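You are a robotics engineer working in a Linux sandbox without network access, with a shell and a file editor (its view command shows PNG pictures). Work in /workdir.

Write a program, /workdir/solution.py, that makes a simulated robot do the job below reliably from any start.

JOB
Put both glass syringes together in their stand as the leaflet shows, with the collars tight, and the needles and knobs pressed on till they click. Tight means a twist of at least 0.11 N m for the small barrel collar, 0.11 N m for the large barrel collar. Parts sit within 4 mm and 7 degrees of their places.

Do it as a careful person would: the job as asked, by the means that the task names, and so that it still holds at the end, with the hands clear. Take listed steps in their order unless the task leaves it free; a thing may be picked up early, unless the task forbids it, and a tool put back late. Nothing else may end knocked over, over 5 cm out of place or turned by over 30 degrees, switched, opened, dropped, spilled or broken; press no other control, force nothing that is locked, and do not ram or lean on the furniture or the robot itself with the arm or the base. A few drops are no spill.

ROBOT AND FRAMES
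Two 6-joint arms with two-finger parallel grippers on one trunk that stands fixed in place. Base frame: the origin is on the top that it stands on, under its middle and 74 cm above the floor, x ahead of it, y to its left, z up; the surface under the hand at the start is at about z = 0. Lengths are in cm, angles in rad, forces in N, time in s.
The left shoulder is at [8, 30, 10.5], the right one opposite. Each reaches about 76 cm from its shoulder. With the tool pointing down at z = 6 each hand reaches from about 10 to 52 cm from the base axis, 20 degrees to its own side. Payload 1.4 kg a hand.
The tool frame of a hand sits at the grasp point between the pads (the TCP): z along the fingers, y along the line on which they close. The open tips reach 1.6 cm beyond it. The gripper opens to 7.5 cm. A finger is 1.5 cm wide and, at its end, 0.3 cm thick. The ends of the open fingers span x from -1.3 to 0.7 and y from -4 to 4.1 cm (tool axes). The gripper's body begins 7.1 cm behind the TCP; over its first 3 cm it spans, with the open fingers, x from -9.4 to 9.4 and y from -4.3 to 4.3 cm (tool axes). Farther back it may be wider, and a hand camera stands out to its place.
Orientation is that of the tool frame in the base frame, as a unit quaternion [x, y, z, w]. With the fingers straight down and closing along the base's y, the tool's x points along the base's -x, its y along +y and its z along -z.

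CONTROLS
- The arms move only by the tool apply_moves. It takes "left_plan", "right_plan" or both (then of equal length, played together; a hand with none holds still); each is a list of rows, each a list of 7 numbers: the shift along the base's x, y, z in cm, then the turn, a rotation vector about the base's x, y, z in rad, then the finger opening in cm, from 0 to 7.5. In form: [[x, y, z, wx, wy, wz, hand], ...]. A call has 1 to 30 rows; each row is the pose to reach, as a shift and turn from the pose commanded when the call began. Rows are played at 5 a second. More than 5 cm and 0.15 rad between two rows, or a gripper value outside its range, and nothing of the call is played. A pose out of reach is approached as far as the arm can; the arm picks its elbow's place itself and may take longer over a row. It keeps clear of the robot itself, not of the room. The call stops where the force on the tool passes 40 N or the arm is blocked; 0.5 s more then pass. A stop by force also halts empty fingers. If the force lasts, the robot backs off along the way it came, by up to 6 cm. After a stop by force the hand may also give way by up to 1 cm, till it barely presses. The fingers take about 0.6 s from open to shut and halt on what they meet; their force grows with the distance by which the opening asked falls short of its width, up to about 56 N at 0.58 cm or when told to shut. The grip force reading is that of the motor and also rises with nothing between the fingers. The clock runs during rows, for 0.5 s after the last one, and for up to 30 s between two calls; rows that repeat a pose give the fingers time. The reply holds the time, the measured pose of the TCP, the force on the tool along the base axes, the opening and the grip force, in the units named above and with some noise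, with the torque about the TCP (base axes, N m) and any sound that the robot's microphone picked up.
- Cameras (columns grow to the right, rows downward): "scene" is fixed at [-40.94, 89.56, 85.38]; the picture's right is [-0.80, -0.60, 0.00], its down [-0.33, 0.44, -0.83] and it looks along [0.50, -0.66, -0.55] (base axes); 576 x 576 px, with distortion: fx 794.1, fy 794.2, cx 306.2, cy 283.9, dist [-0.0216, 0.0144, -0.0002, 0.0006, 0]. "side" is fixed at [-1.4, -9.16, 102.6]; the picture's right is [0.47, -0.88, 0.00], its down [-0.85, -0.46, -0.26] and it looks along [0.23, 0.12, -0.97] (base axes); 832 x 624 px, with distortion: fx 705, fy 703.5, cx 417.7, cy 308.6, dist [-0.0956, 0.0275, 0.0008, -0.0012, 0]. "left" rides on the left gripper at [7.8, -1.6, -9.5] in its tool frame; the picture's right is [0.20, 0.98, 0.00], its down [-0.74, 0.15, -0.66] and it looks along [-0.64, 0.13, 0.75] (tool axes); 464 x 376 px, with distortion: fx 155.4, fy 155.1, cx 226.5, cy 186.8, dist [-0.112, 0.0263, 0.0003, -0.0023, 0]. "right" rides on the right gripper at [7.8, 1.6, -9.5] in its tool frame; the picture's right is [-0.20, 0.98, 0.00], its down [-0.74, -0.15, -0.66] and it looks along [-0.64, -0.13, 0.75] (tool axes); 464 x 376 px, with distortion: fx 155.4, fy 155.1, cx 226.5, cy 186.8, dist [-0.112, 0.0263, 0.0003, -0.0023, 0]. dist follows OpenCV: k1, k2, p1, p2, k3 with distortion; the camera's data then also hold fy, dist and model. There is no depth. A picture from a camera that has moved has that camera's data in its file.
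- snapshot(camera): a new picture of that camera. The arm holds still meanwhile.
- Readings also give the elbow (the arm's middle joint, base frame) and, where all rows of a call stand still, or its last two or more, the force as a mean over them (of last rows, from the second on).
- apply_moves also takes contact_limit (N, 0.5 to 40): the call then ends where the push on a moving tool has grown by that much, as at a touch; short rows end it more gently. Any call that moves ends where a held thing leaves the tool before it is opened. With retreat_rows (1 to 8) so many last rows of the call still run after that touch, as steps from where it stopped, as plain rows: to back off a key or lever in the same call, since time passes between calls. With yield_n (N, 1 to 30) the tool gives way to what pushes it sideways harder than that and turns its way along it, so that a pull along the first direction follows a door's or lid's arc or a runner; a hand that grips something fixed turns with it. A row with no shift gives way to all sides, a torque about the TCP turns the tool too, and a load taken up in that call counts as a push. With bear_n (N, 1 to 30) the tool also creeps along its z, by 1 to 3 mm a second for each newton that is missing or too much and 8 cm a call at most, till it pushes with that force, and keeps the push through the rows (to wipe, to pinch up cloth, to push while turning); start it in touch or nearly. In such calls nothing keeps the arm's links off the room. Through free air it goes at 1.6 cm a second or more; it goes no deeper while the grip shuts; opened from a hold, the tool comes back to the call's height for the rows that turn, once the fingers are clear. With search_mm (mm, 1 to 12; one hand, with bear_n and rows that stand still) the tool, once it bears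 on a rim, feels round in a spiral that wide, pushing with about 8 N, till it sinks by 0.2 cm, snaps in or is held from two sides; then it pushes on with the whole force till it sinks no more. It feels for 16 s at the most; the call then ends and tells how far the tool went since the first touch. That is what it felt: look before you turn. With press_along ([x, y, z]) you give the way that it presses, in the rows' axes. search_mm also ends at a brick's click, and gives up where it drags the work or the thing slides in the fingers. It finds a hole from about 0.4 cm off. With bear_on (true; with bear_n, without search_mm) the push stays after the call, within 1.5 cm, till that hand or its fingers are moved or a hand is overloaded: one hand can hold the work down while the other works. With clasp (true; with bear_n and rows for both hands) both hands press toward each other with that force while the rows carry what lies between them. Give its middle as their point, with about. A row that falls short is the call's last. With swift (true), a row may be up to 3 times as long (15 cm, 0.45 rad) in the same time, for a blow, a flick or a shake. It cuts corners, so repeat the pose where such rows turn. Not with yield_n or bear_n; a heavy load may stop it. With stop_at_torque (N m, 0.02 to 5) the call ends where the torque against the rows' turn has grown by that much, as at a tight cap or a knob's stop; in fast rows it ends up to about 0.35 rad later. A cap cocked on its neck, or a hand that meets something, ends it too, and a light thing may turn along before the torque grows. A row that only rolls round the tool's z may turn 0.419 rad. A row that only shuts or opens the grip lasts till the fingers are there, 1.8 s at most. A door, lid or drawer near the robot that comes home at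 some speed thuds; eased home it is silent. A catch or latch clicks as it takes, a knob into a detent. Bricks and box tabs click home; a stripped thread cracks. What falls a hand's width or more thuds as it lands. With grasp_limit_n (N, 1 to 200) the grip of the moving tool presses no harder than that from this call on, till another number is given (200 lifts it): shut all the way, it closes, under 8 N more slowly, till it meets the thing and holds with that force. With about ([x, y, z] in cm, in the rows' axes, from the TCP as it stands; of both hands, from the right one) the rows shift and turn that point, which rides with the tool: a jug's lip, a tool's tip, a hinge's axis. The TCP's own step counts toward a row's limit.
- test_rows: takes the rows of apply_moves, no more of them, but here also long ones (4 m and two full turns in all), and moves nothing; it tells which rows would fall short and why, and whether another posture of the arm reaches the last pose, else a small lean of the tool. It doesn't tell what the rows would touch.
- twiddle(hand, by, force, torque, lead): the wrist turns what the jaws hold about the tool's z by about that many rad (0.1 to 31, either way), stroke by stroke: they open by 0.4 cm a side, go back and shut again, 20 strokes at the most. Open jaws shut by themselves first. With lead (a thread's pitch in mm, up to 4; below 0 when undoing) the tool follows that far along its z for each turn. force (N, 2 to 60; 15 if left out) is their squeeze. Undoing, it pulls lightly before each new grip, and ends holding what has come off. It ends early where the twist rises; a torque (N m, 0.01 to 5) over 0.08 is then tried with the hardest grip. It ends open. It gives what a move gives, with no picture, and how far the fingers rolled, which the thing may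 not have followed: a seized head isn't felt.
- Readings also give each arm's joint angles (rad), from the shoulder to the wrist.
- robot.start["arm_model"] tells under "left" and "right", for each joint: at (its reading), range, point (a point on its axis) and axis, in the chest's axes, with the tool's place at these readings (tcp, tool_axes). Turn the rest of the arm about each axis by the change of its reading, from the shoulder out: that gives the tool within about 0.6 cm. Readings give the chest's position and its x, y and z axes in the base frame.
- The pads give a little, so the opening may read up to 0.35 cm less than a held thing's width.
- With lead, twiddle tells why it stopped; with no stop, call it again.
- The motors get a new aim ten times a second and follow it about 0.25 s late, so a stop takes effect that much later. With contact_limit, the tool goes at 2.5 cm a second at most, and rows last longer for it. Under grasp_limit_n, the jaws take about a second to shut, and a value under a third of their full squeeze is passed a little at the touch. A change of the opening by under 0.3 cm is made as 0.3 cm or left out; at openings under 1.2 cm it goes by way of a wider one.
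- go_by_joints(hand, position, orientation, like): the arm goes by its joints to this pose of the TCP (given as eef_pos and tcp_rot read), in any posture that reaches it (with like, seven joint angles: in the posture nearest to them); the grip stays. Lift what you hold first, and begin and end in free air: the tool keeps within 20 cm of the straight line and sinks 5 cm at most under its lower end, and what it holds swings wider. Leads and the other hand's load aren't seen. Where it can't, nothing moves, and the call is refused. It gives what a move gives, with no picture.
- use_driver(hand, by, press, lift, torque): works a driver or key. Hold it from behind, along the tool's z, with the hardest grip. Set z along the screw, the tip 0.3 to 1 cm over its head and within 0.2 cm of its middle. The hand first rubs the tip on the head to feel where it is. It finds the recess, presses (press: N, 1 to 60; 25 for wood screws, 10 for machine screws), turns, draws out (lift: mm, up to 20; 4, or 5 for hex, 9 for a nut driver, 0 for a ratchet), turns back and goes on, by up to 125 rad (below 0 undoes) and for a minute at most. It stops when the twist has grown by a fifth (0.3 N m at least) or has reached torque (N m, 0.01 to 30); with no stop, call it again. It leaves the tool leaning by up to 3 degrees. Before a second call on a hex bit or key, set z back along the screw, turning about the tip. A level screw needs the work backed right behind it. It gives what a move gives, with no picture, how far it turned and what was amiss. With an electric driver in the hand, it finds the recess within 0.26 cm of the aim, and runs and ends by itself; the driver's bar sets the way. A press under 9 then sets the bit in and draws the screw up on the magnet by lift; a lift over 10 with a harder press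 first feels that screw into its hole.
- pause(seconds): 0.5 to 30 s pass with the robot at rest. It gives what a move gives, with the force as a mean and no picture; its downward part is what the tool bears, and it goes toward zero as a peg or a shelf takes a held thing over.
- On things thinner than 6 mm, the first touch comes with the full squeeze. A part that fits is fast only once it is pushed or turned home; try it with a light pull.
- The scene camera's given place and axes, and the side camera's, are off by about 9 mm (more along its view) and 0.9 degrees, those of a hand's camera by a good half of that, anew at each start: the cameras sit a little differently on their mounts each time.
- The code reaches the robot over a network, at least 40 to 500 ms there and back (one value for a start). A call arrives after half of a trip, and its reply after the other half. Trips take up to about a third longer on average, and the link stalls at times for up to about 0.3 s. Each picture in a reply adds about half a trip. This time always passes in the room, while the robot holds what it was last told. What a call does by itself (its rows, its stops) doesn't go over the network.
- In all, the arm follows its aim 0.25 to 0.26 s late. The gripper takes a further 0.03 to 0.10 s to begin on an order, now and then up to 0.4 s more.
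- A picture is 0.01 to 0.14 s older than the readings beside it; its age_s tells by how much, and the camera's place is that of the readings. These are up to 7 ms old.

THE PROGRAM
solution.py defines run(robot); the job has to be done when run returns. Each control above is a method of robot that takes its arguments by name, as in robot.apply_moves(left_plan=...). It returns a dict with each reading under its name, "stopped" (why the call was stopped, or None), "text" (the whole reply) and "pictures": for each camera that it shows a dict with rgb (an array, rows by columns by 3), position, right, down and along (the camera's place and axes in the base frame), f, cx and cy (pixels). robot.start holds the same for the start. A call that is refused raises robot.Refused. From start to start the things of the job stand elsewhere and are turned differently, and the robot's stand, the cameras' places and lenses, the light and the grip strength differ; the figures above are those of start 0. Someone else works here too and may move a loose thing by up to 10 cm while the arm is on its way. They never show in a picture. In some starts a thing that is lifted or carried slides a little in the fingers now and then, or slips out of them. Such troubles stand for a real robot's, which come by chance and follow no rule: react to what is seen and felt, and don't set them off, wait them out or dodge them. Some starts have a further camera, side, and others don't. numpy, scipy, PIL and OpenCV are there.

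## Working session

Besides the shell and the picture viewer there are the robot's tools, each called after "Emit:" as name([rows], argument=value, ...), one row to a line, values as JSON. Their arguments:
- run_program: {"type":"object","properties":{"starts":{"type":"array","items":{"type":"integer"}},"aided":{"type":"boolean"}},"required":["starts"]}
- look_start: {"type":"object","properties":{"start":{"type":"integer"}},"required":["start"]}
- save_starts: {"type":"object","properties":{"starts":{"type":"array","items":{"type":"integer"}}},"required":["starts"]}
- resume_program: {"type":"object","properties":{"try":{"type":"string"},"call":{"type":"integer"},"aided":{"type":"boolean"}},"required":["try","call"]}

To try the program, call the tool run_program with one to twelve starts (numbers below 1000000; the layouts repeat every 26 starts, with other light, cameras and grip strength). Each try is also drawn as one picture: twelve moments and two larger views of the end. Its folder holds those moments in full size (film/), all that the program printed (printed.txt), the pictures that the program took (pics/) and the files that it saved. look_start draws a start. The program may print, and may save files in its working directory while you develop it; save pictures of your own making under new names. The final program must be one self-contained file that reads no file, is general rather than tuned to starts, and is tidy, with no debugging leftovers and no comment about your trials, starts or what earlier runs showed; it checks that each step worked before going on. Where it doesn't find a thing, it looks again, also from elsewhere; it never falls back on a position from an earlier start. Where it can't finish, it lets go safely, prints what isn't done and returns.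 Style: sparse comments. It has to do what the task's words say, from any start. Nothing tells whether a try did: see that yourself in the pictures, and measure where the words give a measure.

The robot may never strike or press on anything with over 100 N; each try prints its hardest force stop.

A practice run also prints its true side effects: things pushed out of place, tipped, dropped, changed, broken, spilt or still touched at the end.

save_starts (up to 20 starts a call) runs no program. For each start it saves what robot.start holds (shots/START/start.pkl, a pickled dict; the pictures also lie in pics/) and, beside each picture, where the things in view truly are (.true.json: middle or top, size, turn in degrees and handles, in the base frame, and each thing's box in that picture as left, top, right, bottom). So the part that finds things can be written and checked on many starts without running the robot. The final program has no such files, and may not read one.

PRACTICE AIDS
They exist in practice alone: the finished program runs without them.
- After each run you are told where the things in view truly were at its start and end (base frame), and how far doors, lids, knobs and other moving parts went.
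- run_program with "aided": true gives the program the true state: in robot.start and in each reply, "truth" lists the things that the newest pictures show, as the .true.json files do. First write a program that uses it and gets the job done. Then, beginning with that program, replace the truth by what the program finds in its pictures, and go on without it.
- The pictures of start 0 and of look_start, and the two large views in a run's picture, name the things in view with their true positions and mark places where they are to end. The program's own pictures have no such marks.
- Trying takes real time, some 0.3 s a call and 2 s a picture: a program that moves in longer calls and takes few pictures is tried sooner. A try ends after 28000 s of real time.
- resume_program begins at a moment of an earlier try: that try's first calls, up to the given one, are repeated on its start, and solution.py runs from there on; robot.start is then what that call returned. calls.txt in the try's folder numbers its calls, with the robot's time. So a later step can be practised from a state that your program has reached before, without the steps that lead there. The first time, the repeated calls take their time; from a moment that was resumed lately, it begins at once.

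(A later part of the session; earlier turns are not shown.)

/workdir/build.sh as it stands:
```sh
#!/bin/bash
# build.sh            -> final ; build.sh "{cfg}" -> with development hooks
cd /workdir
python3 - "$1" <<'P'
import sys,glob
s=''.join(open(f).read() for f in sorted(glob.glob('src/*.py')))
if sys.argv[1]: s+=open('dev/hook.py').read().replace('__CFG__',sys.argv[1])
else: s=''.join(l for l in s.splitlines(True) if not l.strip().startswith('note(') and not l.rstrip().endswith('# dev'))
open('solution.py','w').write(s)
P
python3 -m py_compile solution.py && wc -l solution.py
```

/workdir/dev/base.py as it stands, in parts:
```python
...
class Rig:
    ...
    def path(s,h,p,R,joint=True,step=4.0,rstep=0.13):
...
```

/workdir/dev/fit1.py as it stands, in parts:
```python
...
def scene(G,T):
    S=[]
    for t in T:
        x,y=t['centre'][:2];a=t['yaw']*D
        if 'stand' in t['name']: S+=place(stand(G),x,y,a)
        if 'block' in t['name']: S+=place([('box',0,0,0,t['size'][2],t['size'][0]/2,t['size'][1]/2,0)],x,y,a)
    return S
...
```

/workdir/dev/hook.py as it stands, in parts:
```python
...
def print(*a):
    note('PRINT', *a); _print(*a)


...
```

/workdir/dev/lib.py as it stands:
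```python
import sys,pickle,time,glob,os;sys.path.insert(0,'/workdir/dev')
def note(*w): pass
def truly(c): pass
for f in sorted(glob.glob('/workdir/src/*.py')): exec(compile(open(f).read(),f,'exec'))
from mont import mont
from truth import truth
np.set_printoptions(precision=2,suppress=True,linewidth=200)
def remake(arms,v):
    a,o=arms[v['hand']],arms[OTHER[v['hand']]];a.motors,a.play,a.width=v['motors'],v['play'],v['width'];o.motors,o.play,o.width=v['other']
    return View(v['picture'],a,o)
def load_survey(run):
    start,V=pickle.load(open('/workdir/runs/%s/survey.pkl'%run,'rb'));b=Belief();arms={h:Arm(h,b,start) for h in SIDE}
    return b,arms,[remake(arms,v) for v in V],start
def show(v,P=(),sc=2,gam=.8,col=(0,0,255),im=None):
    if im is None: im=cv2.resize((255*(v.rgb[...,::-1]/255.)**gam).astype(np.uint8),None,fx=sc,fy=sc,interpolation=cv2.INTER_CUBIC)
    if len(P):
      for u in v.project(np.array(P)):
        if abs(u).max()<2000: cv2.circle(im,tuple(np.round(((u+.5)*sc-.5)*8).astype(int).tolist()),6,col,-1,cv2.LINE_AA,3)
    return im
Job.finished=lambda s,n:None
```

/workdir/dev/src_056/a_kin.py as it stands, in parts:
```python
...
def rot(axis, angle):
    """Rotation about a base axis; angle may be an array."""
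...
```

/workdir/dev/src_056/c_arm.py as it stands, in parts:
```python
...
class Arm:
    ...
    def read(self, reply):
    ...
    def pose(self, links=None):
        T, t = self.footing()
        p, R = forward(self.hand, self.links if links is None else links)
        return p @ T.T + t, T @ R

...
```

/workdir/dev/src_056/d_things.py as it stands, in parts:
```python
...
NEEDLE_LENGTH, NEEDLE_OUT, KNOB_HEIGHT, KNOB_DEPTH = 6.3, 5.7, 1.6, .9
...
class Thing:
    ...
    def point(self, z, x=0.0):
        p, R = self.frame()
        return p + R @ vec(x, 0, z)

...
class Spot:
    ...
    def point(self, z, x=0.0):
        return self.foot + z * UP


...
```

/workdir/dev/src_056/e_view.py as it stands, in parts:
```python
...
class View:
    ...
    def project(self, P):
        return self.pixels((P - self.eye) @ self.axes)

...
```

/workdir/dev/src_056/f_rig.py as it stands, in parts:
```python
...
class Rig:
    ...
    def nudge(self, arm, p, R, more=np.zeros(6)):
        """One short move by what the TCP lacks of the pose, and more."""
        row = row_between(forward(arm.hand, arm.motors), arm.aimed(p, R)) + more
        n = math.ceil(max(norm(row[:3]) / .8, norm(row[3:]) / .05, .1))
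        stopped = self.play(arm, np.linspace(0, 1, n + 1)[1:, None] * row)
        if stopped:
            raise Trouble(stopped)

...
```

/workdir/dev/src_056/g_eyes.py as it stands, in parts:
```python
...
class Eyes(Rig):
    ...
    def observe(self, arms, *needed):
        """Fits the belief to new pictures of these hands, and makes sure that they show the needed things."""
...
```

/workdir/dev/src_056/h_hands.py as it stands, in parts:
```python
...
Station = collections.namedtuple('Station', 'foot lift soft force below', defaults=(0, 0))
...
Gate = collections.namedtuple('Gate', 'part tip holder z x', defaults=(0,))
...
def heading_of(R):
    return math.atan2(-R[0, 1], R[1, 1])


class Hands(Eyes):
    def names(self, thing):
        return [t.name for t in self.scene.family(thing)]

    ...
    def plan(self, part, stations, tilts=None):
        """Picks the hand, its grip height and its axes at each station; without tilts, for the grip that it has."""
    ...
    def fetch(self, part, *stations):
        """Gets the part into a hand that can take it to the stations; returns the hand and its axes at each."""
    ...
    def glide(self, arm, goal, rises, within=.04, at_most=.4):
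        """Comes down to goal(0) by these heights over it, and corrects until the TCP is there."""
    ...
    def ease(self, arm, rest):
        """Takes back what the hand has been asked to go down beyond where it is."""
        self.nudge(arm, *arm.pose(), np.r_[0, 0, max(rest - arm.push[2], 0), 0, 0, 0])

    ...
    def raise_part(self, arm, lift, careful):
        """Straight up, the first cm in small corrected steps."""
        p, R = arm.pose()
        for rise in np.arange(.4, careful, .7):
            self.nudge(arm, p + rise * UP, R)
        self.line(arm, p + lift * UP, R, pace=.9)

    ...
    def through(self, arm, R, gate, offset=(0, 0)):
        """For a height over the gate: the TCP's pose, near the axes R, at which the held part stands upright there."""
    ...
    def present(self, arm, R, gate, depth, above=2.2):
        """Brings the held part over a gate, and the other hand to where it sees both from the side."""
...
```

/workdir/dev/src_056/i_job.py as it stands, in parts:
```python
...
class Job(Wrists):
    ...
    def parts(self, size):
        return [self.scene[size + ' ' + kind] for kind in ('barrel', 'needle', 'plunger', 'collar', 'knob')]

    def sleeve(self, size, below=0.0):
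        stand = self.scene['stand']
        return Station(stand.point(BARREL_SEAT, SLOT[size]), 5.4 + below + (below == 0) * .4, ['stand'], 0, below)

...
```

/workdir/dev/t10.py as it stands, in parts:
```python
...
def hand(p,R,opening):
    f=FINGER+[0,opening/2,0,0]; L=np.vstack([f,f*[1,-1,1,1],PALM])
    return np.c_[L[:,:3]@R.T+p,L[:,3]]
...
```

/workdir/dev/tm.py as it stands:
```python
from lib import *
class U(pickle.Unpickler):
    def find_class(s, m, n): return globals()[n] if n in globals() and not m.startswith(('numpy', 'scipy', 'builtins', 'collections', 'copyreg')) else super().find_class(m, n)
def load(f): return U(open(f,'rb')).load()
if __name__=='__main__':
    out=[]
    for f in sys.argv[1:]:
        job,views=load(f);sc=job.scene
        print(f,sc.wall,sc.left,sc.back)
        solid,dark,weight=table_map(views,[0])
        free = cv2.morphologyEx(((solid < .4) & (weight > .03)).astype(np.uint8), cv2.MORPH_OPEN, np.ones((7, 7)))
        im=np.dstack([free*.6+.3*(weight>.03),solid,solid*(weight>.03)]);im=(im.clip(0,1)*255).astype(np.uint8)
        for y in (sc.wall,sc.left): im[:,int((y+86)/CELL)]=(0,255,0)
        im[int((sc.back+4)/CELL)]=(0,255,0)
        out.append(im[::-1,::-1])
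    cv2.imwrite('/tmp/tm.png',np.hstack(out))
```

```bash
cd /workdir && sed -n 84,111p runs/058_start120/log.txt | grep -E "stroke|press|glide|plan|!!" | cut -c1-150; cat > dev/ps.py <<'P'
import glob,re
for f in sorted(glob.glob('/workdir/runs/*/log.txt')):
    n=int(f.split('/')[-2][:3])
    if n<20 or 36<=n<=55: continue
    L=open(f).read().split('\n');cur=None;out=[];plan=''
    for l in L:
        m=re.search(r'plan (\w+) (\w+) (\w+)',l)
        if m: plan=m.group(1)[0]+m.group(2)[0]+m.group(3)[0]
        m=re.search(r'press (\d+): (\S+) \((\S+); (\S+);',l)
        if m and plan[1]=='b':
            k=int(m.group(1))
            if cur is None: cur=[plan,[],False,[]]
            cur[1].append(float(m.group(2)));cur[3].append(float(m.group(4)))
            if k==0: out.append('%s %.2f/%.2f%s'%(cur[0],max(cur[1][:2]),cur[3][0],'' if cur[2] else ' FAIL'));cur=None
        if cur is not None and ('snap' in l or 'click' in l): cur[2]=True
    if out: print(f.split('/')[-2],' | '.join(out))
P
python3 dev/ps.py; sed -n '/def nudge/,/def ease/p' src/f_rig.py; sed -n '/def glide/,/^    def [a-z]*(/p' src/f_rig.py | head -40; grep -n "^ASIDE\|^NEEDLE\|^NOZZLE\|NEEDLE_OUT =" src/*.py; sed -n '/def fit_needle/,/def fit_plunger/p' src/i_job.py
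```

```text
[309 534s] plan small barrel left 1.47 [[30.00 -45.00] [30.00 -0.00] [30.00 -45.00]]
[319 544s]    glide miss [-0.02  0.01  0.08] [-0.16 -0.01 -0.15] lag [-0.03  0.05  0.12]
[334 562s]    glide miss [0.04 0.02 0.08] [0.05 0.03 0.38] lag [-0.04  0.08 -0.31]
[343 569s]    glide miss [-0.02 -0.03  0.02] [-0.03 -0.07  0.04] lag [-0.   -0.09  0.11]
[344 570s]      stroke 0.16 (0.10)
[345 571s]      press 3: 0.14 (0; 0.12; 0.3)
[346 572s]      press 6: 0.18 (6; 0.17; 0.2)
[347 573s]      press 9: 0.30 (5; 0.08; 0.3)
[348 574s]      press 12: 0.38 (10; 0.16; 0.4)
[349 575s]    !! None snap
[349 575s]      press 15: 0.57 (12; 0.07; 0.3)
[350 576s]      press 7: 0.61 (6; 0.11; 0.2)
[351 578s]      press 0: 0.64 (0; 0.07; 0.5)
025_start26 sbl 0.68/0.21
025_start28 sbr 0.59/0.03 | lbl 0.60/0.11
025_start30 sbl 0.71/0.05 | lbl 0.35/0.18
025_start35 sbl 0.74/0.20 | lbl 0.31/0.17
029_start52 sbl 0.26/0.04 | lbl 0.22/0.02
029_start53 sbr 0.04/0.10 | lbr 0.18/0.03
029_start54 sbr 0.11/0.03 | lbr 0.05/0.05
029_start57 sbr 0.14/0.07 | lbr 0.11/0.10
029_start58 sbl 0.37/0.03 | lbl 0.21/0.09
029_start61 sbl 0.17/0.06 | lbl 0.11/0.06
029_start62 sbl 0.25/0.12 | lbl 1.05/0.30 FAIL | lbl 1.11/0.10 FAIL | lbl 0.18/0.08
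029_start69 sbr 0.36/0.09 | lbr 0.61/0.10
029_start71 sbl 0.14/0.09 | lbr -0.15/0.16 FAIL | lbr 0.88/0.65 FAIL | lbr -0.07/0.15 FAIL | lbr -0.02/0.19 FAIL | lbr -0.06/0.24 FAIL | lbr -0.03/0.23 FAIL | lbr 0.26/0.10 FAIL | lbr 0.42/0.17 FAIL | lbr 2.27/0.56 FAIL
029_start72 sbr 0.06/0.07 | lbr 0.08/0.11
029_start73 sbl 0.21/0.03 | lbl 0.20/0.04
029_start76 sbr 0.10/0.05 | lbl 0.31/0.02
031_start30 sbr 0.48/0.07 | lbl 0.18/0.01
031_start44 sbl 0.15/0.07 | lbl 0.26/0.05
031_start52 sbl 0.35/0.15 | lbl 0.32/0.06
031_start71 sbl 0.18/0.03 | lbr 0.08/0.03
031_start77 sbl 0.16/0.04 | lbl 0.45/0.08
031_start81 sbr 0.30/0.16 | lbr 0.10/0.05
031_start85 sbl 0.12/0.05 | lbl 0.17/0.04
031_start86 sbl 0.25/0.02 | lbr -0.03/0.30 FAIL | lbr 0.18/0.11
031_start89 sbl 0.36/0.13 | lbl 0.32/0.24
031_start90 sbr 0.29/0.13 | lbl 0.22/0.05
031_start91 sbr 0.19/0.05 | lbr 0.14/0.08
031_start92 sbr 0.09/0.09 | lbl 0.20/0.07
033_start30 sbr 0.49/0.07 | lbl 0.11/0.11
033_start33 sbl 0.15/0.04 | lbl 0.14/0.09
033_start44 sbl 0.23/0.02 | lbl 0.26/0.08
033_start46 sbr 0.26/0.05 | lbr 0.26/0.04
033_start48 sbl 0.24/0.13 | lbl 0.28/0.09
033_start58 sbl 0.02/0.14 FAIL | sbl 0.41/0.04 | lbl 0.26/0.05
033_start61 sbl 0.20/0.02 | lbl 0.25/0.12
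033_start71 sbl 0.14/0.03 | lbr 0.11/0.10
033_start77 sbl 0.16/0.07 | lbl 0.30/0.02
033_start89 sbl 0.34/0.03 | lbl 0.31/0.05
033_start90 sbr 0.27/0.15
033_start92 sbr 0.24/0.18 | lbl 0.23/0.09
058_start120 sbl 0.18/0.12 | lbl -0.04/0.16 FAIL | lbl -0.05/0.09 FAIL | lbl -0.02/0.28 FAIL | lbl -0.02/0.04 FAIL | lbl -0.00/0.28 FAIL | lbl 0.05/0.15 | lbl 0.62/0.04 FAIL | lbl 0.61/0.13 FAIL | lbl 0.63/0.04 FAIL | lbl 0.63/0.09 FAIL | lbl 0.63/0.08 FAIL
    def nudge(self, arm, p, R, more=np.zeros(6)):
        """One short move by what the TCP lacks of the pose, and more."""
        row = row_between(forward(arm.hand, arm.motors), arm.aimed(p, R)) + more
        n = math.ceil(max(norm(row[:3]) / .8, norm(row[3:]) / .05, .1))
        stopped = self.play(arm, np.linspace(0, 1, n + 1)[1:, None] * row)
        if stopped:
            raise Trouble(stopped)

    def space(self, arm, soft=(), without=(), alone=False):
        other = None if alone else self.arms[OTHER[arm.hand]].spheres()
        return Space(arm, self.scene.solids(without), other, soft)

    def vias(self, arm, ends, n):
        p, R = arm.pose(np.array(ends))
        near = [arm.reach(p + rise * UP - back * R[..., 2] * [1, 1, 0], R) for rise in (0, 3, 7, 12) for back in (0, 6, 14)][1:]
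        u = self.random.uniform
        turn, r = -SIDE[arm.hand] * u(-.6, 1.7, n), u(18, 46, n)
        high = pivot(arm.hand) + np.c_[r * np.cos(turn), r * np.sin(turn), u(8, 28, n)]
        return np.vstack(near + [arm.reach(high, aim(turn + u(-.7, .7, n), u(.3, 1.3, n)))])

    def travel(self, arm, goal, room=2.5, may_ask=True):
        """Planned move to the link angles goal; the other hand makes way if it has to."""
        other = self.arms[OTHER[arm.hand]]
        if arm.leeway(goal) < 0:
            raise Trouble('a pose is out of the %s hand\'s reach' % arm.hand)
        if may_ask:
            self.make_way(arm, goal[None])
        for n, share in ((90, 1), (260, .6)):
            way = self.space(arm).route(arm.links, goal, self.vias(arm, (arm.links, goal), n), room * share)
            if way:
                break
            if may_ask and not other.held:
                self.park(other)
        else:
            arm.shunned.append(goal)
            raise Trouble('no clear way for the %s hand' % arm.hand)
        links = np.vstack([np.linspace(a, b, 3 + int(abs(b - a).max() / .03))[1:] for a, b in zip(way, way[1:])])
        stopped = self.follow(arm, links, 2.6 if arm.held else 3.6)
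        if stopped or norm(arm.pose()[0] - arm.pose(goal)[0]) > 2:
            arm.shunned.append(goal)
            raise Trouble('the %s hand was held up: %s' % (arm.hand, stopped))

    def make_way(self, arm, links):
        other = self.arms[OTHER[arm.hand]]
        if not other.held and mutual_gap(arm.spheres(links), other.spheres()).min() < 3:
            self.park(other)

    def park(self, arm):
        """Raises the hand over its own side of the table."""
        turn, r, z = np.array(list(itertools.product(SIDE[arm.hand] * vec(.6, .3, 0, -.2), (24, 29), (25, 29)))).T
        links = arm.reach(pivot(arm.hand) * [1, 1, 0] + np.c_[r * np.cos(turn), r * np.sin(turn), z], aim(turn, 45 * DEG))
        best = links[np.argmax(np.minimum(self.space(arm).gap(links), 4) + SIDE[arm.hand] * turn - .01 * r)]
        if abs(best - arm.links).max() > .1:
            self.travel(arm, best, may_ask=False)

    def unfold(self):
        """Leans both arms back from where they start, clear of whatever stands on the table."""
        for arm in self.arms.values():
            self.follow(arm, arm.links - np.linspace(.1, 1, 10)[:, None] * vec(0, .45, 0, 0, 0, 0), 3)
            self.park(arm)
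src/d_things.py:11:NEEDLE_LENGTH, NEEDLE_OUT, KNOB_HEIGHT, KNOB_DEPTH = 6.3, 5.7, 1.6, .9
src/h_hands.py:12:ASIDE = [(0, 0), (0, 0), (.13, 0), (-.13, 0), (0, .12), (0, -.12), (.26, 0), (-.26, 0), (0, .24), (0, -.24), (.4, 0), (-.4, 0)]
    def fit_needle(self, size):
        barrel, needle = self.parts(size)[:2]
        block = self.scene['needle block']
        arm, R, _ = self.fetch(barrel, Station(needle.point(NEEDLE_OUT), 6, self.names(block), 27, NEEDLE_OUT),
                               self.sleeve(size, NEEDLE_OUT))
        gate = Gate(barrel, 0, needle, NEEDLE_LENGTH)
        self.present(arm, R, gate, 1)
        self.click_on(arm, R, gate, 0, NEEDLE_LENGTH - NEEDLE_OUT, (21, 27, 33))
        x, _, z = block.local(needle.point(0))
        needle.seat(barrel, -NEEDLE_OUT, 0, spread_of(.03, .1, 1.5), NEEDLE_LENGTH)
        barrel.home, barrel.home_x, barrel.home_z = block, x, z + NEEDLE_OUT
        self.weigh(arm)
        self.jostle(block)
        self.raise_part(arm, 6, 4)
        if self.stayed_behind(self.observe(self.watchers), needle, block, z, x):
            barrel.home, barrel.home_x, barrel.home_z = self.scene['stand'], SLOT[size], BARREL_SEAT
            raise Trouble('the needle stayed in its block')

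    def fit_plunger(self, size):
```

```bash
cd /workdir/runs/058_start120 && python3 - <<'P'
import cv2,numpy as np,sys
sys.path.insert(0,'/workdir/dev')
import os;os.chdir('/workdir/dev')
from tm import *
import tm, __main__
rows=[]
for c in (415,436):
    job,views,T=load('/workdir/runs/058_start120/o%04d.pkl'%c)
    print([(t['name'],t['centre'],t['tilt']) for t in T if 'needle' in t['name'] or 'large syringe barrel' in t['name']])
    nd=job.scene['large needle'];row=[]
    for v in views:
        im=cv2.imread('/workdir/runs/058_start120/o%04d%s.jpg'%(c,v.arm.hand[0]))[::-1,::-1]
        u=(v.project(nd.point(nd.height)[None])[0]*3).astype(int)
        raw=cv2.resize((255*(v.rgb[...,::-1]/255.)**.7).astype(np.uint8),None,fx=3,fy=3,interpolation=cv2.INTER_CUBIC)
        for I in (raw,im):
            I=cv2.copyMakeBorder(np.ascontiguousarray(I),90,90,90,90,0);row.append(cv2.resize(I[u[1]:u[1]+180,u[0]+20:u[0]+160],None,fx=2,fy=2)[::-1,::-1])
    rows.append(np.hstack(row))
cv2.imwrite('/tmp/tm.png',np.vstack(rows))
P
```

```text
[('large syringe barrel', [27.3, 29.6, 12.0], 179), ('capped syringe needle', [27.3, 29.7, 3.8], 180), ('capped syringe needle', [21.4, 10.4, 6.1], 179), ('needle block', [26.9, 26.7, 2.2], 0)]
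[('large syringe barrel', [27.2, 29.7, 12.1], 179), ('capped syringe needle', [27.2, 29.7, 3.8], 179), ('capped syringe needle', [21.4, 10.4, 6.1], 179), ('needle block', [26.8, 26.7, 2.2], 0)]
```

View /tmp/tm.png

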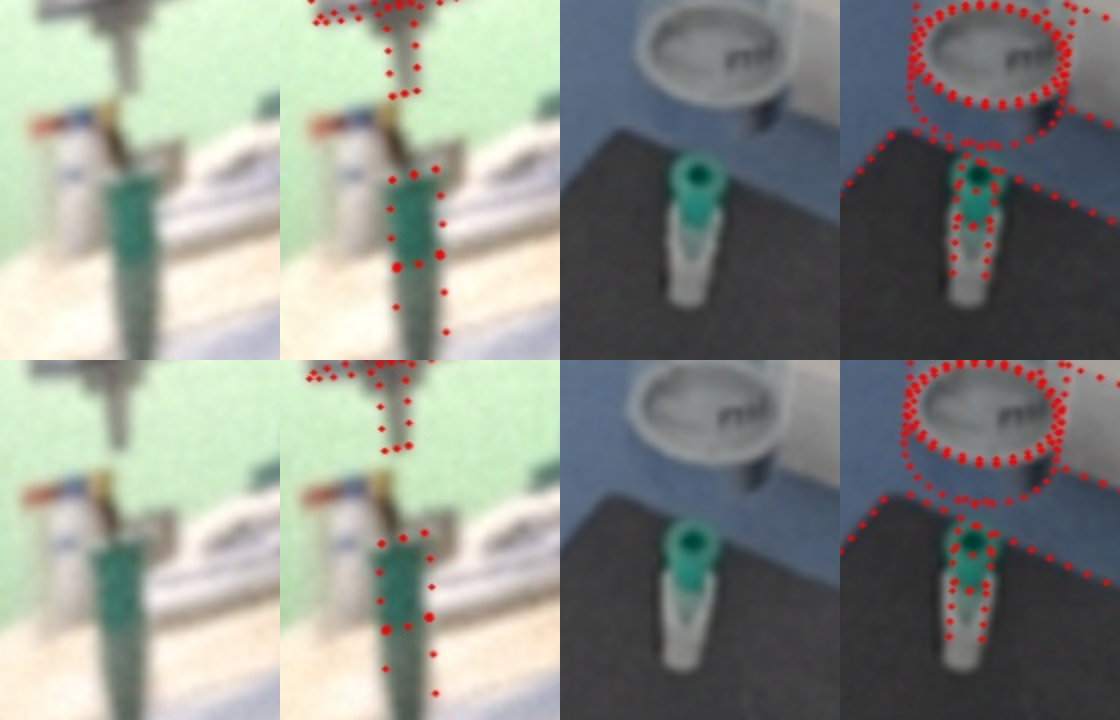

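```bash
cd /workdir && sed -n '202,262p' runs/058_start120/log.txt | grep -v "held \[" | cut -c1-200 | sed 's/ | /|/g'; sed -n '/def glide/,/def nudge/p' src/f_rig.py; sed -n '/def raise_part/,/^    def [a-z_]*(self/p' src/h_hands.py; sed -n '/def ease/,/^    def [a-z_]*(self/p' src/*.py; sed -n '/def give/,/^    def [a-z_]*(self/p' src/c_arm.py; grep -n "'needle'" src/d_things.py
```

```text
[497 731s]    see left ssta 0.64/23 [0.2 0.3 0. ]|nblo 0.62/131 [0.2 0.3 0. ]|lbar 0.68/170 [0.3 0.3 0. ]t179|lnee 0.75/24 [0.2 0.2 -0.1]t179
[502 736s]    glide miss [-0.03 -0.02 -0.09] [-0.    0.13 -0.06] lag [-0.11  0.14 -0.12]
[503 737s]      stroke 0.04 (0.12)
[504 738s]      press 3: -0.02 (0; 0.04; 0.2)
[505 739s]      press 6: -0.03 (6; 0.08; 0.4)
[506 740s]      press 9: -0.05 (5; 0.24; 0.1)
[507 741s]      press 12: -0.07 (9; 0.28; 0.5)
[508 742s]      press 15: 0.08 (11; 0.38; 0.2)
[509 743s]      press 18: 0.12 (14; 0.30; 0.4)
[510 744s]      press 21: 0.15 (18; 0.29; 0.7)
[511 745s]      press 10: 0.14 (10; 0.33; 1.1)
[512 747s]      press 0: -0.04 (1; 0.25; 0.3)
[518 752s]    glide miss [-0.05  0.01 -0.01] [ 0.04  0.06 -0.37] lag [-0.07 -0.26  0.04]
[520 752s]    see right bblo 0.77/103 [0.3 0.2 0. ]|nblo 0.79/55 [0.2 0.2 0. ]|lbar 0.59/88 [0.3 0.3 -0. ]t178|lnee 0.65/24 [0.2 0.2 -0.1]t179
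[520 752s]    see left ssta 0.67/16 [0.2 0.3 0. ]|nblo 0.62/127 [0.2 0.2 0. ]|lbar 0.67/169 [0.3 0.3 -0. ]t178|lnee 0.75/24 [0.2 0.2 -0.1]t179
[522 755s]    glide miss [0.01 0.03 0.04] [0.16 0.18 0.18] lag [-0.04  0.06 -0.08]
[523 756s]      stroke 0.05 (0.28)
[524 757s]      press 3: -0.00 (2; 0.28; 0.6)
[525 758s]      press 6: -0.02 (5; 0.31; 0.4)
[526 759s]      press 9: 0.03 (6; 0.33; 0.4)
[527 760s]      press 12: -0.01 (11; 0.21; 0.8)
[528 761s]      press 15: 0.13 (10; 0.25; 0.3)
[529 762s]      press 18: 0.15 (15; 0.31; 0.5)
[530 763s]      press 21: 0.17 (18; 0.27; 0.9)
[531 764s]      press 24: 0.31 (20; 0.23; 0.7)
[532 765s]      press 27: 0.44 (23; 0.28; 0.6)
[533 766s]      press 13: 0.18 (14; 0.26; 1.2)
[534 768s]      press 0: -0.01 (0; 0.09; 0.4)
[540 774s]    glide miss [ 0.02 -0.04  0.  ] [ 0.04  0.17 -0.01] lag [0.07 0.01 0.26]
[542 774s]    see right bblo 0.77/100 [0.3 0.2 0. ]|nblo 0.76/53 [0.3 0.2 0. ]|lbar 0.64/88 [0.3 0.3 0. ]t178|lnee 0.65/24 [0.2 0.2 -0.1]t179
[542 774s]    see left ssta 0.65/20 [0.2 0.4 0. ]|nblo 0.60/129 [0.3 0.2 0. ]|lbar 0.66/171 [0.3 0.3 0. ]t178|lnee 0.73/24 [0.2 0.2 -0.1]t179
[544 776s]    glide miss [-0.   -0.01  0.03] [ 0.09 -0.25 -0.06] lag [ 0.07  0.12 -0.04]
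[545 777s]      stroke 0.09 (0.14)
[546 778s]      press 3: 0.05 (2; 0.15; 0.3)
[547 779s]      press 6: 0.03 (6; 0.18; 0.4)
[548 780s]      press 9: 0.04 (8; 0.20; 0.7)
[549 781s]      press 12: 0.18 (8; 0.22; 0.8)
[550 782s]      press 15: 0.18 (13; 0.23; 0.6)
[551 783s]      press 18: 0.19 (17; 0.28; 0.5)
[552 784s]      press 21: 0.31 (20; 0.17; 0.5)
[553 785s]      press 24: 0.37 (22; 0.13; 0.7)
[554 786s]      press 27: 0.46 (23; 0.17; 0.5)
[555 788s]    !! text [left hand out of reach, approached as far as the arm can: row 2 (row 2: the arm would meet the robot's body; short by 0.4 cm and 0.017 rad)]
[555 788s]    press ended
[557 789s]    SLIP? large barrel rel [-0.12 -0.46 -2.75] [ 0.26 -0.45 -2.33] tilt 177 centre [26.00 29.40 11.00] width 2.31
[559 791s]    !! None snap
[560 793s] PRINT fit needle (large): the left hand fell short
[560 793s] plan large barrel left 1.04 [[31.17 -30.00] [31.17 -67.50]]
[561 796s] PRINT fit needle (large): the left hand was held up: None
[561 796s] plan large barrel left 0.84 [[31.17 37.50] [31.17 -67.50]]
[563 799s]    see left lbar 0.69/170 [0.3 0.2 -0. ]t177
[563 799s] PRINT fit needle (large): the large needle is not where it was
[563 799s] looking for [needle block]
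[570 814s]    try needle block [25.43 27.77  0.  ] 0.70 0.66 2
[570 814s] plan large barrel left 0.79 [[30.77 37.50] [30.77 -67.50]]
[572 816s]    see left nblo 0.55/92 [0.3 0.2 0. ]|lbar 0.69/169 [0.3 0.2 0. ]t178|lnee 0.42/24 [-0.1 0.3 -3.1]t173
[573 822s]    watchers 2
    def raise_part(self, arm, lift, careful):
        """Straight up, the first cm in small corrected steps."""
        p, R = arm.pose()
        for rise in np.arange(.4, careful, .7):
            self.nudge(arm, p + rise * UP, R)
        self.line(arm, p + lift * UP, R, pace=.9)

    def let_go(self, arm, rise, spare=1.6):
    def ease(self, arm, rest):
        """Takes back what the hand has been asked to go down beyond where it is."""
        self.nudge(arm, *arm.pose(), np.r_[0, 0, max(rest - arm.push[2], 0), 0, 0, 0])

    def close_on(self, arm, part):
    def give(self, links, point, force):
        """How far the joints must be asked beyond where they are to press down on the point."""
        return joint_torques(self.hand, links, point, -force * UP) / JOINT_STIFFNESS

    def dislike(self, links):
```

```bash
cd /workdir && grep -n "def glide" -A24 src/*.py | cut -d- -f3- | cut -c1-160; grep -n "needle" src/d_things.py | cut -c1-220; cat > dev/do_map.py <<'P'
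def experiment(self, size, plan):
    barrel, needle = self.parts(size)[:2]
    block = self.scene['needle block']
    arm, R, _ = self.fetch(barrel, Station(needle.point(NEEDLE_OUT), 6, self.names(block), 27, NEEDLE_OUT), self.sleeve(size, NEEDLE_OUT))
    gate = Gate(barrel, 0, needle, NEEDLE_LENGTH)
    self.present(arm, R, gate, 1)
    H = rot(2, heading_of(R))
    for k, (mode, offset) in enumerate(plan):
        self.glide(arm, lambda rise: self.through(arm, R, gate)(rise + .9), (), .15)
        if k % 3 == 0: self.observe(self.watchers, gate.holder)
        goal = self.through(arm, R, gate, offset)
        miss = lambda: (arm.pose()[0] - goal(0)[0]) @ H
        if mode == 'air':
            self.glide(arm, lambda rise: goal(rise + 1.45), (.5, .2))
            a = miss(); self.nudge(arm, *goal(a[2] - 1)); note('RES', mode, offset, a, miss()); continue
        if mode == 'stroke':
            self.glide(arm, lambda rise: goal(rise + .45), (.2,))
            rest = arm.push[2]; a = miss(); self.nudge(arm, *goal(a[2] - 1)); b = miss(); self.ease(arm, rest)
        else:
            self.glide(arm, lambda rise: goal(rise + .25), (.5,))
            a = miss(); rest = arm.push[2]; got = -a[2]
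            while got < .5 and rest - arm.push[2] < .5:
                self.nudge(arm, *goal(-got - .2)); got = -miss()[2]
            b = miss(); self.ease(arm, rest)
        note('RES', mode, offset, a, b, 'sounds', len(self.sounds))
        self.raise_part(arm, 1.2, 1)
G = [(0, 0), (.15, 0), (-.15, 0), (0, .15), (0, -.15), (0, 0), (.15, .15), (-.15, .15), (.15, -.15), (-.15, -.15)]
experiment(job, 'large', [('air', (0, 0))] * 3 + [(m, o) for o in G * 2 for m in ('stroke', 'step')])
P
./build.sh "dict(guard=6000, resume='/workdir/runs/058_start120/ck0389.pkl', do='globals()[\"job\"]=job; exec(open(\"/workdir/dev/do_map.py\").read(), globals())')"
```

```text
src/h_hands.py:109:    def glide(self, arm, goal, rises, within=.04, at_most=.4):
        """Comes down to goal(0) by these heights over it, and corrects until the TCP is there."""
        rest = arm.push.copy()
        for rise in list(rises) + [0] * 6:
            p, R = goal(rise)
            miss = p - arm.pose()[0]
            if rise == 0 and norm(miss[:2]) < within and abs(miss[2]) < .1 and norm(log_rot(R @ arm.pose()[1].T)) < .008:
                break
            self.nudge(arm, p, R)
            if rest[2] - arm.push[2] > 1.1 or norm((rest - arm.push)[:2]) > 2.5:
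                self.nudge(arm, *arm.pose(), rest - arm.push)
                raise Blocked('the %s hand met something' % arm.hand)
        miss = goal(0)[0] - arm.pose()[0]
        note('   glide miss', miss, log_rot(goal(0)[1] @ arm.pose()[1].T) / DEG, 'lag', (rest - arm.push)[:3])
        if norm(miss) > at_most:
            self.nudge(arm, *arm.pose(), rest - arm.push)
            raise Blocked('the %s hand does not get to its place' % arm.hand)

    def ease(self, arm, rest):
        """Takes back what the hand has been asked to go down beyond where it is."""
        self.nudge(arm, *arm.pose(), np.r_[0, 0, max(rest - arm.push[2], 0), 0, 0, 0])

    def close_on(self, arm, part):
        self.grip(arm, 0, 20)
        self.grip(arm, 0)
33:        'needle block': ([box(0, 0, 0, 4.4, 6, 2.5)], [])}
39:        out[s + ' needle'] = ([rod(5.5, NEEDLE_LENGTH, .31)], [rod(0, 5.5, .28)])
2316 solution.py
```

Emit:
resume_program(try="058_start120", call=389, aided=true)

```text
start 120: the program ran to its end; ended at 1110 s after 579 calls; force stops 0; side effects: sy barrel large is still touched; picture: runs/059_start120/film.png
truly, at the start (base frame, cm): syringe stand middle [17.9, 6.8, 5.9], turned -134.0 degrees; small syringe barrel middle [39.2, 27.9, 4.1], turned -96.0 degrees; small syringe plunger middle [39.0, -14.7, 5.2], turned -115.0 degrees; large syringe barrel middle [38.1, 17.9, 4.7], turned -96.0 degrees; large syringe plunger middle [34.7, -23.7, 5.8], turned -115.0 degrees; capped syringe needle middle [27.3, 29.7, 3.8], turned -97.0 degrees; small barrel collar middle [34.5, 5.0, 0.7], turned -119.0 degrees; thumb knob middle [26.5, -22.8, 0.8], turned 176.0 degrees; capped syringe needle middle [26.5, 23.8, 3.8], turned -97.0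 degrees; large barrel collar middle [18.8, -8.5, 0.7], turned -91.0 degrees; thumb knob middle [24.3, -8.5, 0.8], turned -152.0 degrees; barrel block middle [38.7, 22.9, 1.7], turned -96.0 degrees; plunger block middle [36.9, -19.2, 0.8], turned -115.0 degrees; needle block middle [26.9, 26.7, 2.2], turned -97.0 degrees; leaflet middle [57.3, 9.2, 13.3], turned -95.0 degrees
truly, at the end (base frame, cm): syringe stand middle [17.9, 6.8, 5.9], turned -134.0 degrees; small syringe barrel middle [21.4, 10.4, 12.3], turned -142.0 degrees; small syringe plunger middle [39.0, -14.7, 5.2], turned -115.0 degrees; large syringe barrel middle [27.0, 29.6, 12.2], turned -66.0 degrees; large syringe plunger middle [34.7, -23.7, 5.8], turned -115.0 degrees; capped syringe needle middle [27.3, 29.7, 4.9], turned -94.0 degrees; small barrel collar middle [34.5, 5.0, 0.7], turned -119.0 degrees; thumb knob middle [26.5, -22.8, 0.8], turned 176.0 degrees; capped syringe needle middle [21.4, 10.4, 6.1], turned -144.0 degrees; large barrel collar middle [18.8, -8.5, 0.7], turned -91.0 degrees; thumb knob middle [24.3, -8.5, 0.8], turned -152.0 degrees; needle block middle [26.9, 26.7, 2.2], turned -98.0 degrees; barrel block middle [38.6, 22.9, 1.7], turned -96.0 degrees; leaflet middle [57.3, 9.2, 13.3], turned -95.0 degrees
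done 0 [] calls 968 real 624
```

```bash
cd /workdir && d=$(ls -d runs/* | tail -1); echo $d; grep -E "RES|PRINT|!!" $d/log.txt | cut -d' ' -f3- | cut -c1-140
```

```text
runs/059_start120
RES air [0 0] [-0.04 -0.01  1.41] [0.01 0.16 0.47]
RES air [0 0] [ 0.   -0.02  1.4 ] [ 0.14 -0.05  0.77]
RES air [0 0] [-0.03 -0.06  1.5 ] [-0.14 -0.07  0.51]
RES stroke [0 0] [-0.01  0.    0.41] [ 0.06 -0.02 -0.15] sounds 1
RES step [0 0] [0.02 0.   0.25] [ 0.14 -0.   -0.17] sounds 1
RES stroke [0.15 0] [-0.02  0.03  0.36] [ 0.04  0.05 -0.15] sounds 1
RES step [0.15 0] [ 0.01 -0.01  0.16] [ 0.12 -0.01 -0.21] sounds 1
RES stroke [-0.15 0] [0.03 0.03 0.5 ] [ 0.19 -0.04 -0.19] sounds 1
RES step [-0.15 0] [0.02 0.03 0.3 ] [ 0.12 -0.04 -0.12] sounds 1
RES stroke [0 0.15] [0.04 0.01 0.47] [ 0.09  0.01 -0.15] sounds 1
RES step [0 0.15] [-0.01 -0.01  0.24] [ 0.16 -0.   -0.18] sounds 1
RES stroke [0 -0.15] [-0.03  0.03  0.42] [ 0.05 -0.   -0.14] sounds 1
RES step [0 -0.15] [-0.03  0.01  0.21] [ 0.15  0.08 -0.19] sounds 1
RES stroke [0 0] [-0.01  0.02  0.4 ] [ 0.03 -0.   -0.14] sounds 1
RES step [0 0] [ 0.02 -0.02  0.18] [ 0.13 -0.01 -0.18] sounds 1
RES stroke [0.15 0.15] [ 0.01 -0.02  0.4 ] [ 0.05 -0.04 -0.21] sounds 1
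RES step [0.15 0.15] [-0.03 -0.    0.17] [ 0.05 -0.05 -0.19] sounds 1
RES stroke [-0.15 0.15] [0.02 0.01 0.38] [ 0.08  0.06 -0.17] sounds 1
RES step [-0.15 0.15] [ 0.03 -0.    0.32] [ 0.1   0.03 -0.11] sounds 1
RES stroke [0.15 -0.15] [-0.03 -0.02  0.38] [ 0.01 -0.   -0.15] sounds 1
RES step [0.15 -0.15] [-0.01 -0.01  0.16] [ 0.07  0.02 -0.23] sounds 1
RES stroke [-0.15 -0.15] [ 0.03 -0.06  0.42] [ 0.12  0.15 -0.14] sounds 1
RES step [-0.15 -0.15] [0.02 0.01 0.2 ] [ 0.15  0.01 -0.18] sounds 1
RES stroke [0 0] [-0.01  0.01  0.4 ] [ 0.11 -0.01 -0.09] sounds 1
RES step [0 0] [-0.02 -0.03  0.18] [ 0.11 -0.01 -0.17] sounds 1
RES stroke [0.15 0] [-0.01  0.    0.37] [ 0.06 -0.   -0.15] sounds 1
RES step [0.15 0] [ 0.   -0.01  0.21] [ 0.06  0.03 -0.23] sounds 1
RES stroke [-0.15 0] [0.05 0.02 0.42] [ 0.09 -0.07 -0.1 ] sounds 1
RES step [-0.15 0] [ 0.   -0.03  0.24] [ 0.1   0.01 -0.16] sounds 1
RES stroke [0 0.15] [-0.04 -0.    0.51] [ 0.12 -0.07 -0.16] sounds 1
RES step [0 0.15] [0.01 0.02 0.21] [ 0.14 -0.03 -0.19] sounds 1
RES stroke [0 -0.15] [-0.01  0.02  0.44] [ 0.04  0.03 -0.12] sounds 1
RES step [0 -0.15] [ 0.01 -0.02  0.23] [ 0.09  0.01 -0.2 ] sounds 1
RES stroke [0 0] [-0.03 -0.01  0.47] [ 0.13 -0.04 -0.15] sounds 1
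RES step [0 0] [-0.03 -0.01  0.16] [ 0.07 -0.02 -0.05] sounds 1
RES stroke [0.15 0.15] [0.02 0.02 0.41] [-0.01 -0.01 -0.21] sounds 1
RES step [0.15 0.15] [ 0.01 -0.03  0.3 ] [ 0.02  0.   -0.13] sounds 1
RES stroke [-0.15 0.15] [0.03 0.01 0.46] [ 0.05 -0.02 -0.07] sounds 1
RES step [-0.15 0.15] [0.   0.04 0.22] [ 0.16 -0.04 -0.15] sounds 1
RES stroke [0.15 -0.15] [-0.02  0.02  0.4 ] [ 0.04  0.03 -0.17] sounds 1
RES step [0.15 -0.15] [-0.04 -0.01  0.23] [ 0.07 -0.02 -0.17] sounds 1
RES stroke [-0.15 -0.15] [ 0.01 -0.08  0.52] [ 0.16 -0.01 -0.06] sounds 1
RES step [-0.15 -0.15] [-0.04 -0.01  0.21] [ 0.11 -0.01 -0.11] sounds 1
PRINT done 0 [] calls 968 real 624
```

```bash
cd /workdir && grep -E "RES|see left" runs/059_start120/log.txt | sed -E 's/see left.*(lnee[^|]*).*/\1/' | cut -c1-110 | head -24; echo; for d in runs/0{3[6-9],4?,5[0-5]}_*; do [ -f $d/log.txt ] && echo $d $(grep -oE "snee [0-9.]+/[0-9]+ \[[^]]*\]" $d/log.txt | sed -E 's/.*\[(.*)\]/\1/' | awk '{n++; if ($NF<-0.5) up++} END{print n+0, "views, lifted in", up+0}'); done
```

```text
[393 625s]    see left ssta 0.68/347 [0.3 0.3 0. ] | sbar 0.66/74 [0.3 0.2 0. ] | snee 0.10/14 [0.2 0.1 0. ]t1
[395 626s]    see left ssta 0.67/380 [0.3 0.2 0. ] | sbar 0.66/78 [0.3 0.3 0. ] | snee 0.10/16 [0.2 0.1 0. ]t1
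[409 643s]    lnee 0.74/24 [0.3 0.3 -0. ]
[412 650s]    lnee 0.74/24 [0.3 0.3 -0.1]
[416 652s]    lnee 0.70/24 [0.3 0.3 -0.1]
[424 660s] RES air [0 0] [-0.04 -0.01  1.41] [0.01 0.16 0.47]
[434 668s] RES air [0 0] [ 0.   -0.02  1.4 ] [ 0.14 -0.05  0.77]
[445 678s] RES air [0 0] [-0.03 -0.06  1.5 ] [-0.14 -0.07  0.51]
[450 680s]    lnee 0.75/24 [0.3 0.3 -0.1]
[455 685s] RES stroke [0 0] [-0.01  0.    0.41] [ 0.06 -0.02 -0.15] sounds 1
[471 699s] RES step [0 0] [0.02 0.   0.25] [ 0.14 -0.   -0.17] sounds 1
[483 709s] RES stroke [0.15 0] [-0.02  0.03  0.36] [ 0.04  0.05 -0.15] sounds 1
[489 713s]    lnee 0.71/24 [0.3 0.4 -1. ]t178
[498 722s] RES step [0.15 0] [ 0.01 -0.01  0.16] [ 0.12 -0.01 -0.21] sounds 1
[506 728s] RES stroke [-0.15 0] [0.03 0.03 0.5 ] [ 0.19 -0.04 -0.19] sounds 1
[523 743s] RES step [-0.15 0] [0.02 0.03 0.3 ] [ 0.12 -0.04 -0.12] sounds 1
[529 746s]    lnee 0.66/24 [0.3 0.3 -1. ]t179
[537 754s] RES stroke [0 0.15] [0.04 0.01 0.47] [ 0.09  0.01 -0.15] sounds 1
[549 764s] RES step [0 0.15] [-0.01 -0.01  0.24] [ 0.16 -0.   -0.18] sounds 1
[559 773s] RES stroke [0 -0.15] [-0.03  0.03  0.42] [ 0.05 -0.   -0.14] sounds 1
[565 776s]    lnee 0.67/24 [0.3 0.2 -1.1]t178
[575 785s] RES step [0 -0.15] [-0.03  0.01  0.21] [ 0.15  0.08 -0.19] sounds 1
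[584 793s] RES stroke [0 0] [-0.01  0.02  0.4 ] [ 0.03 -0.   -0.14] sounds 1
[600 807s] RES step [0 0] [ 0.02 -0.02  0.18] [ 0.13 -0.01 -0.18] sounds 1

runs/036_start100 7 views, lifted in 0
runs/046_start100 0 views, lifted in 0
runs/047_start100 19 views, lifted in 2
runs/055_start100 83 views, lifted in 78
```

```bash
cd /workdir && cat dev/touch.py; for d in runs/0{3[6-9],4?,5[0-5]}_*; do echo $d $(ls $d | grep -v "^o0\|pics\|film" | tr '\n' ' ') "|" $(wc -l < $d/calls.txt) "|" $(head -c 260 $d/printed.txt | tr '\n' ';'); done
```

```text
import numpy as np
MODE = __MODE__


def run(robot):
    rng = np.random.default_rng(MODE['seed'])
    pos = np.array(robot.start['left_eef_pos'])
    out, zs = [], []

    def move(d, rows=1):
        nonlocal pos
        r = robot.apply_moves(left_plan=[[*map(float, np.array(d) * (i + 1) / rows), 0, 0, 0, 0] for i in range(rows)])
        pos = np.array(r['left_eef_pos'])
        return r

    def needle():
        T = [t for t in robot.snapshot(camera='left').get('truth', []) if 'syringe needle' in t['name'] and t['centre'][1] > 39]
        return (np.array(T[0]['centre']), T[0]['tilt']) if T else None

    home = np.array([22.70, 42.47])
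    move([0, 0, .4])
    bias = np.zeros(2)
    for cycle in range(MODE['n']):
        aim = home + rng.uniform(-MODE['amp'], MODE['amp'], 2)
        move(np.r_[aim - pos[:2], 13.1 - pos[2]])
        if MODE.get('dwell'):
            move(np.r_[aim - pos[:2], 13.08 - pos[2]], 8)
        top = pos.copy()
        drop = pos[2] - 12.55 + MODE['lag']
        trace = []
        if MODE['rows']:
            r = move(np.r_[aim - pos[:2] - bias, -drop], MODE['rows'])
            bias += .1 * (pos[:2] - aim)
            for _ in range(MODE.get('jiggle', 0)):
                trace.append('%+.2f,%+.2f,%.2f' % (*(pos[:2] - home), pos[2]))
                r = move(np.r_[home + rng.uniform(-.12, .12, 2) - pos[:2], 0])
        else:
            drop = 0
            while drop - (top[2] - pos[2]) < MODE['lag'] + .1 and drop < 1.5:
                r = move(np.r_[aim - pos[:2], -.2])
                drop += .2
                trace.append('%+.2f,%+.2f,%.2f' % (*(pos[:2] - home), pos[2]))
        out.append('%d:%+.2f,%+.2f>%+.2f,%+.2f z%.2f' % (cycle, *(top[:2] - home), *(pos[:2] - home), pos[2]) + str(trace))
        zs.append(pos[2])
        move(np.r_[bias, drop + .05])
        if cycle % 4 == 3 or r.get('heard'):
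            n = needle()
            if r.get('heard') or not n or n[1] < 177:
                out.append('BAD %s %s' % (n, r.get('heard')))
                break
            home = np.array([22.70, 42.47]) + 0 * n[0][:2]
    zs = np.array(zs)
    print(MODE, 'cycles', len(zs), 'in bore', (zs < 12.6).sum(), 'rim', (zs >= 12.6).sum(), ' | '.join(out[-6:]), n)
runs/036_start100 calls.txt ck0050.pkl ck0094.pkl ck0139.pkl ck0190.pkl log.txt printed.txt solution.py | 190 | done 4 ['fit needle (small)'] calls 190 real 203;
runs/037_start100 calls.txt printed.txt solution.py | 180 | {'t': 284.2, 'left_eef_pos': [22.72, 42.39, 12.2], 'left_ft_force': [0.1, 0.8, 0.8], 'left_opening': 1.88, 'stopped': None};small syringe barrel [23.1, 42.3, 10.0] -126.0 180;capped syringe needle [22.4, 41.9, 3.6] -85.0 166;capped syringe needle [23.7, 36.3,
runs/038_start100 calls.txt printed.txt solution.py | 177 | {'t': 281.1, 'left_eef_pos': [22.69, 42.48, 12.39], 'left_ft_force': [0.9, -1.7, 0.7], 'left_opening': 1.88, 'stopped': None};small syringe barrel [23.1, 42.3, 10.2] -126.0 179;capped syringe needle [22.5, 42.0, 3.7] -84.0 167;capped syringe needle [23.7, 36.3
runs/039_start100 calls.txt printed.txt solution.py | 179 | {'t': 283.1, 'left_eef_pos': [22.7, 42.44, 12.31], 'left_ft_force': [-0.8, -1.1, -0.6], 'left_opening': 1.88, 'stopped': None};small syringe barrel [23.1, 42.3, 10.1] -125.0 179;capped syringe needle [22.5, 42.0, 3.6] -85.0 166;capped syringe needle [23.7, 36.
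runs/040_start100 calls.txt printed.txt solution.py | 172 | {'t': 276.3, 'left_eef_pos': [22.9, 42.49, 12.82], 'left_ft_force': [0.0, -0.8, -0.9], 'left_opening': 1.88, 'stopped': None};small syringe barrel [23.3, 42.3, 10.6] -125.0 178;capped syringe needle [22.8, 42.0, 3.8] -76.0 175;capped syringe needle [23.7, 36.2
runs/041_start100 calls.txt printed.txt solution.py | 175 | {'t': 279.1, 'left_eef_pos': [22.75, 42.35, 12.68], 'left_ft_force': [-0.1, -0.7, 2.6], 'left_opening': 1.88, 'stopped': None};small syringe barrel [23.0, 42.2, 10.5] -125.0 179;capped syringe needle [22.5, 41.9, 3.8] -88.0 169;capped syringe needle [23.7, 36.
runs/042_start100 calls.txt printed.txt solution.py | 166 | {'t': 270.4, 'left_eef_pos': [22.73, 42.39, 13.44], 'left_ft_force': [0.7, 0.7, 1.0], 'left_opening': 1.88, 'stopped': None};small syringe barrel [23.1, 42.2, 11.2] -125.0 179;capped syringe needle [23.1, 42.1, 3.8] -84.0 180;capped syringe needle [23.7, 36.2,
runs/043_start100 calls.txt printed.txt solution.py | 169 | {'t': 273.4, 'left_eef_pos': [22.66, 42.44, 12.85], 'left_ft_force': [0.4, -1.2, -1.6], 'left_opening': 1.88, 'stopped': None};small syringe barrel [23.1, 42.2, 10.7] -126.0 179;capped syringe needle [23.1, 42.1, 3.8] -84.0 180;capped syringe needle [23.7, 36.
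runs/044_start100 calls.txt printed.txt solution.py | 171 | {'t': 275.3, 'left_eef_pos': [22.96, 42.48, 12.84], 'left_ft_force': [0.6, 0.6, 0.4], 'left_opening': 1.88, 'stopped': None};small syringe barrel [23.3, 42.3, 10.7] -126.0 178;capped syringe needle [22.8, 42.0, 3.9] -76.0 175;capped syringe needle [23.7, 36.2,
runs/045_start100 calls.txt printed.txt solution.py | 170 | {'t': 274.3, 'left_eef_pos': [22.78, 42.37, 12.83], 'left_ft_force': [0.6, 0.4, -0.2], 'left_opening': 1.88, 'stopped': None};small syringe barrel [23.2, 42.2, 10.7] -125.0 179;capped syringe needle [22.7, 42.0, 3.8] -78.0 176;capped syringe needle [23.7, 36.2
runs/046_start100 calls.txt log.txt printed.txt solution.py | 190 | Traceback (most recent call last):; File "solution.py", line 2300, in run; exec(CFG.get('do', 'job.work(); job.leave(); print([title(*s) for s in job.open_steps()])')); ~~~~^^^^^^^^^^^^^^^^^^^^^^^^^^^^^^^^^^^^^^^^^^^^^^^^^^^^^^^^^^^^^^^^^^^^^^^^^^^^^^^^
runs/047_start100 calls.txt log.txt printed.txt solution.py | 401 | fit needle (small): the small barrel did not click on to the small needle;fit needle (small): the small barrel did not click on to the small needle;done 0 [] calls 401 real 238;
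runs/049_start100 calls.txt printed.txt solution.py | 179 | start [([23.3, 42.3, 10.6], 178), ([22.8, 42.0, 3.8], 175), ([23.4, 39.2, 2.2], 0)];up [([23.0, 42.1, 10.7], 180), ([22.7, 42.0, 3.9], 174), ([23.4, 39.2, 2.2], 0)];up [([22.9, 42.1, 11.1], 180), ([22.7, 42.0, 4.0], 174), ([23.4, 39.2, 2.2], 0)];up [([22.8, 42
runs/050_start100 calls.txt printed.txt solution.py | 697 | 0:+0.04,+0.03 z12.53 ([23.1, 42.2, 3.7], 176) | 1:+0.09,+0.24 z12.70 ([23.1, 42.3, 3.7], 178) | 2:-0.09,+0.22 z12.52 ([23.1, 42.3, 3.7], 176) | 3:+0.01,-0.02 z12.52 ([23.1, 42.2, 3.7], 177) | 4:+0.19,+0.07 z12.68 ([23.1, 42.3, 3.7], 178) | 5:+0.05,-0.25 z12.70
runs/051_start100 calls.txt printed.txt solution.py | 504 | 9:+0.05,-0.06 z12.45 ([23.1, 42.2, 3.7], 176) | 49:-0.03,-0.08 z12.46 ([23.1, 42.2, 3.7], 177) | 89:+0.00,+0.08 z12.43 ([23.1, 42.2, 3.7], 176) | 129:-0.13,+0.03 z12.46 ([23.1, 42.2, 3.7], 177) | 169:-0.09,+0.11 z12.44 ([23.2, 42.2, 3.7], 177) | 209:-0.02
runs/052_start100 calls.txt printed.txt solution.py | 1143 | {'seed': 1, 'n': 300, 'amp': 0.15, 'lag': 0.45, 'rows': 1} cycles 300 in bore 105 rim 195 294:+0.10,-0.01>+0.14,-0.04 z12.60 | 295:+0.13,-0.01>+0.18,-0.03 z12.58 | 296:+0.09,-0.09>+0.01,-0.13 z12.58 | 297:+0.06,-0.08>+0.04,-0.05 z12.59 | 298:+0.06,-0.08>+0.04,
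runs/053_start100 calls.txt printed.txt solution.py | 396 | {'seed': 3, 'n': 300, 'amp': 0.15, 'lag': 0.45, 'rows': 0} cycles 32 in bore 7 rim 25 27:+0.05,-0.09>+0.21,-0.05 z12.73['+0.09,+0.01,12.93', '+0.25,-0.06,12.84', '+0.28,-0.01,12.74', '+0.21,-0.05,12.73'] | 28:-0.12,+0.00>+0.14,+0.07 z12.70['+0.11,+0.09,13.00',
runs/054_start100 calls.txt printed.txt solution.py | 2343 | {'seed': 4, 'n': 300, 'amp': 0.15, 'lag': 0.45, 'rows': 1, 'jiggle': 3, 'dwell': 1} cycles 300 in bore 139 rim 161 294:+0.12,+0.20>+0.04,+0.06 z12.13['-0.02,+0.13,12.16', '-0.02,+0.09,12.16', '-0.01,+0.02,12.15'] | 295:+0.04,-0.11>-0.01,+0.03 z12.00['-0.12,-0.
runs/055_start100 calls.txt log.txt printed.txt solution.py | 827 | done 0 [] calls 827 real 950;
```

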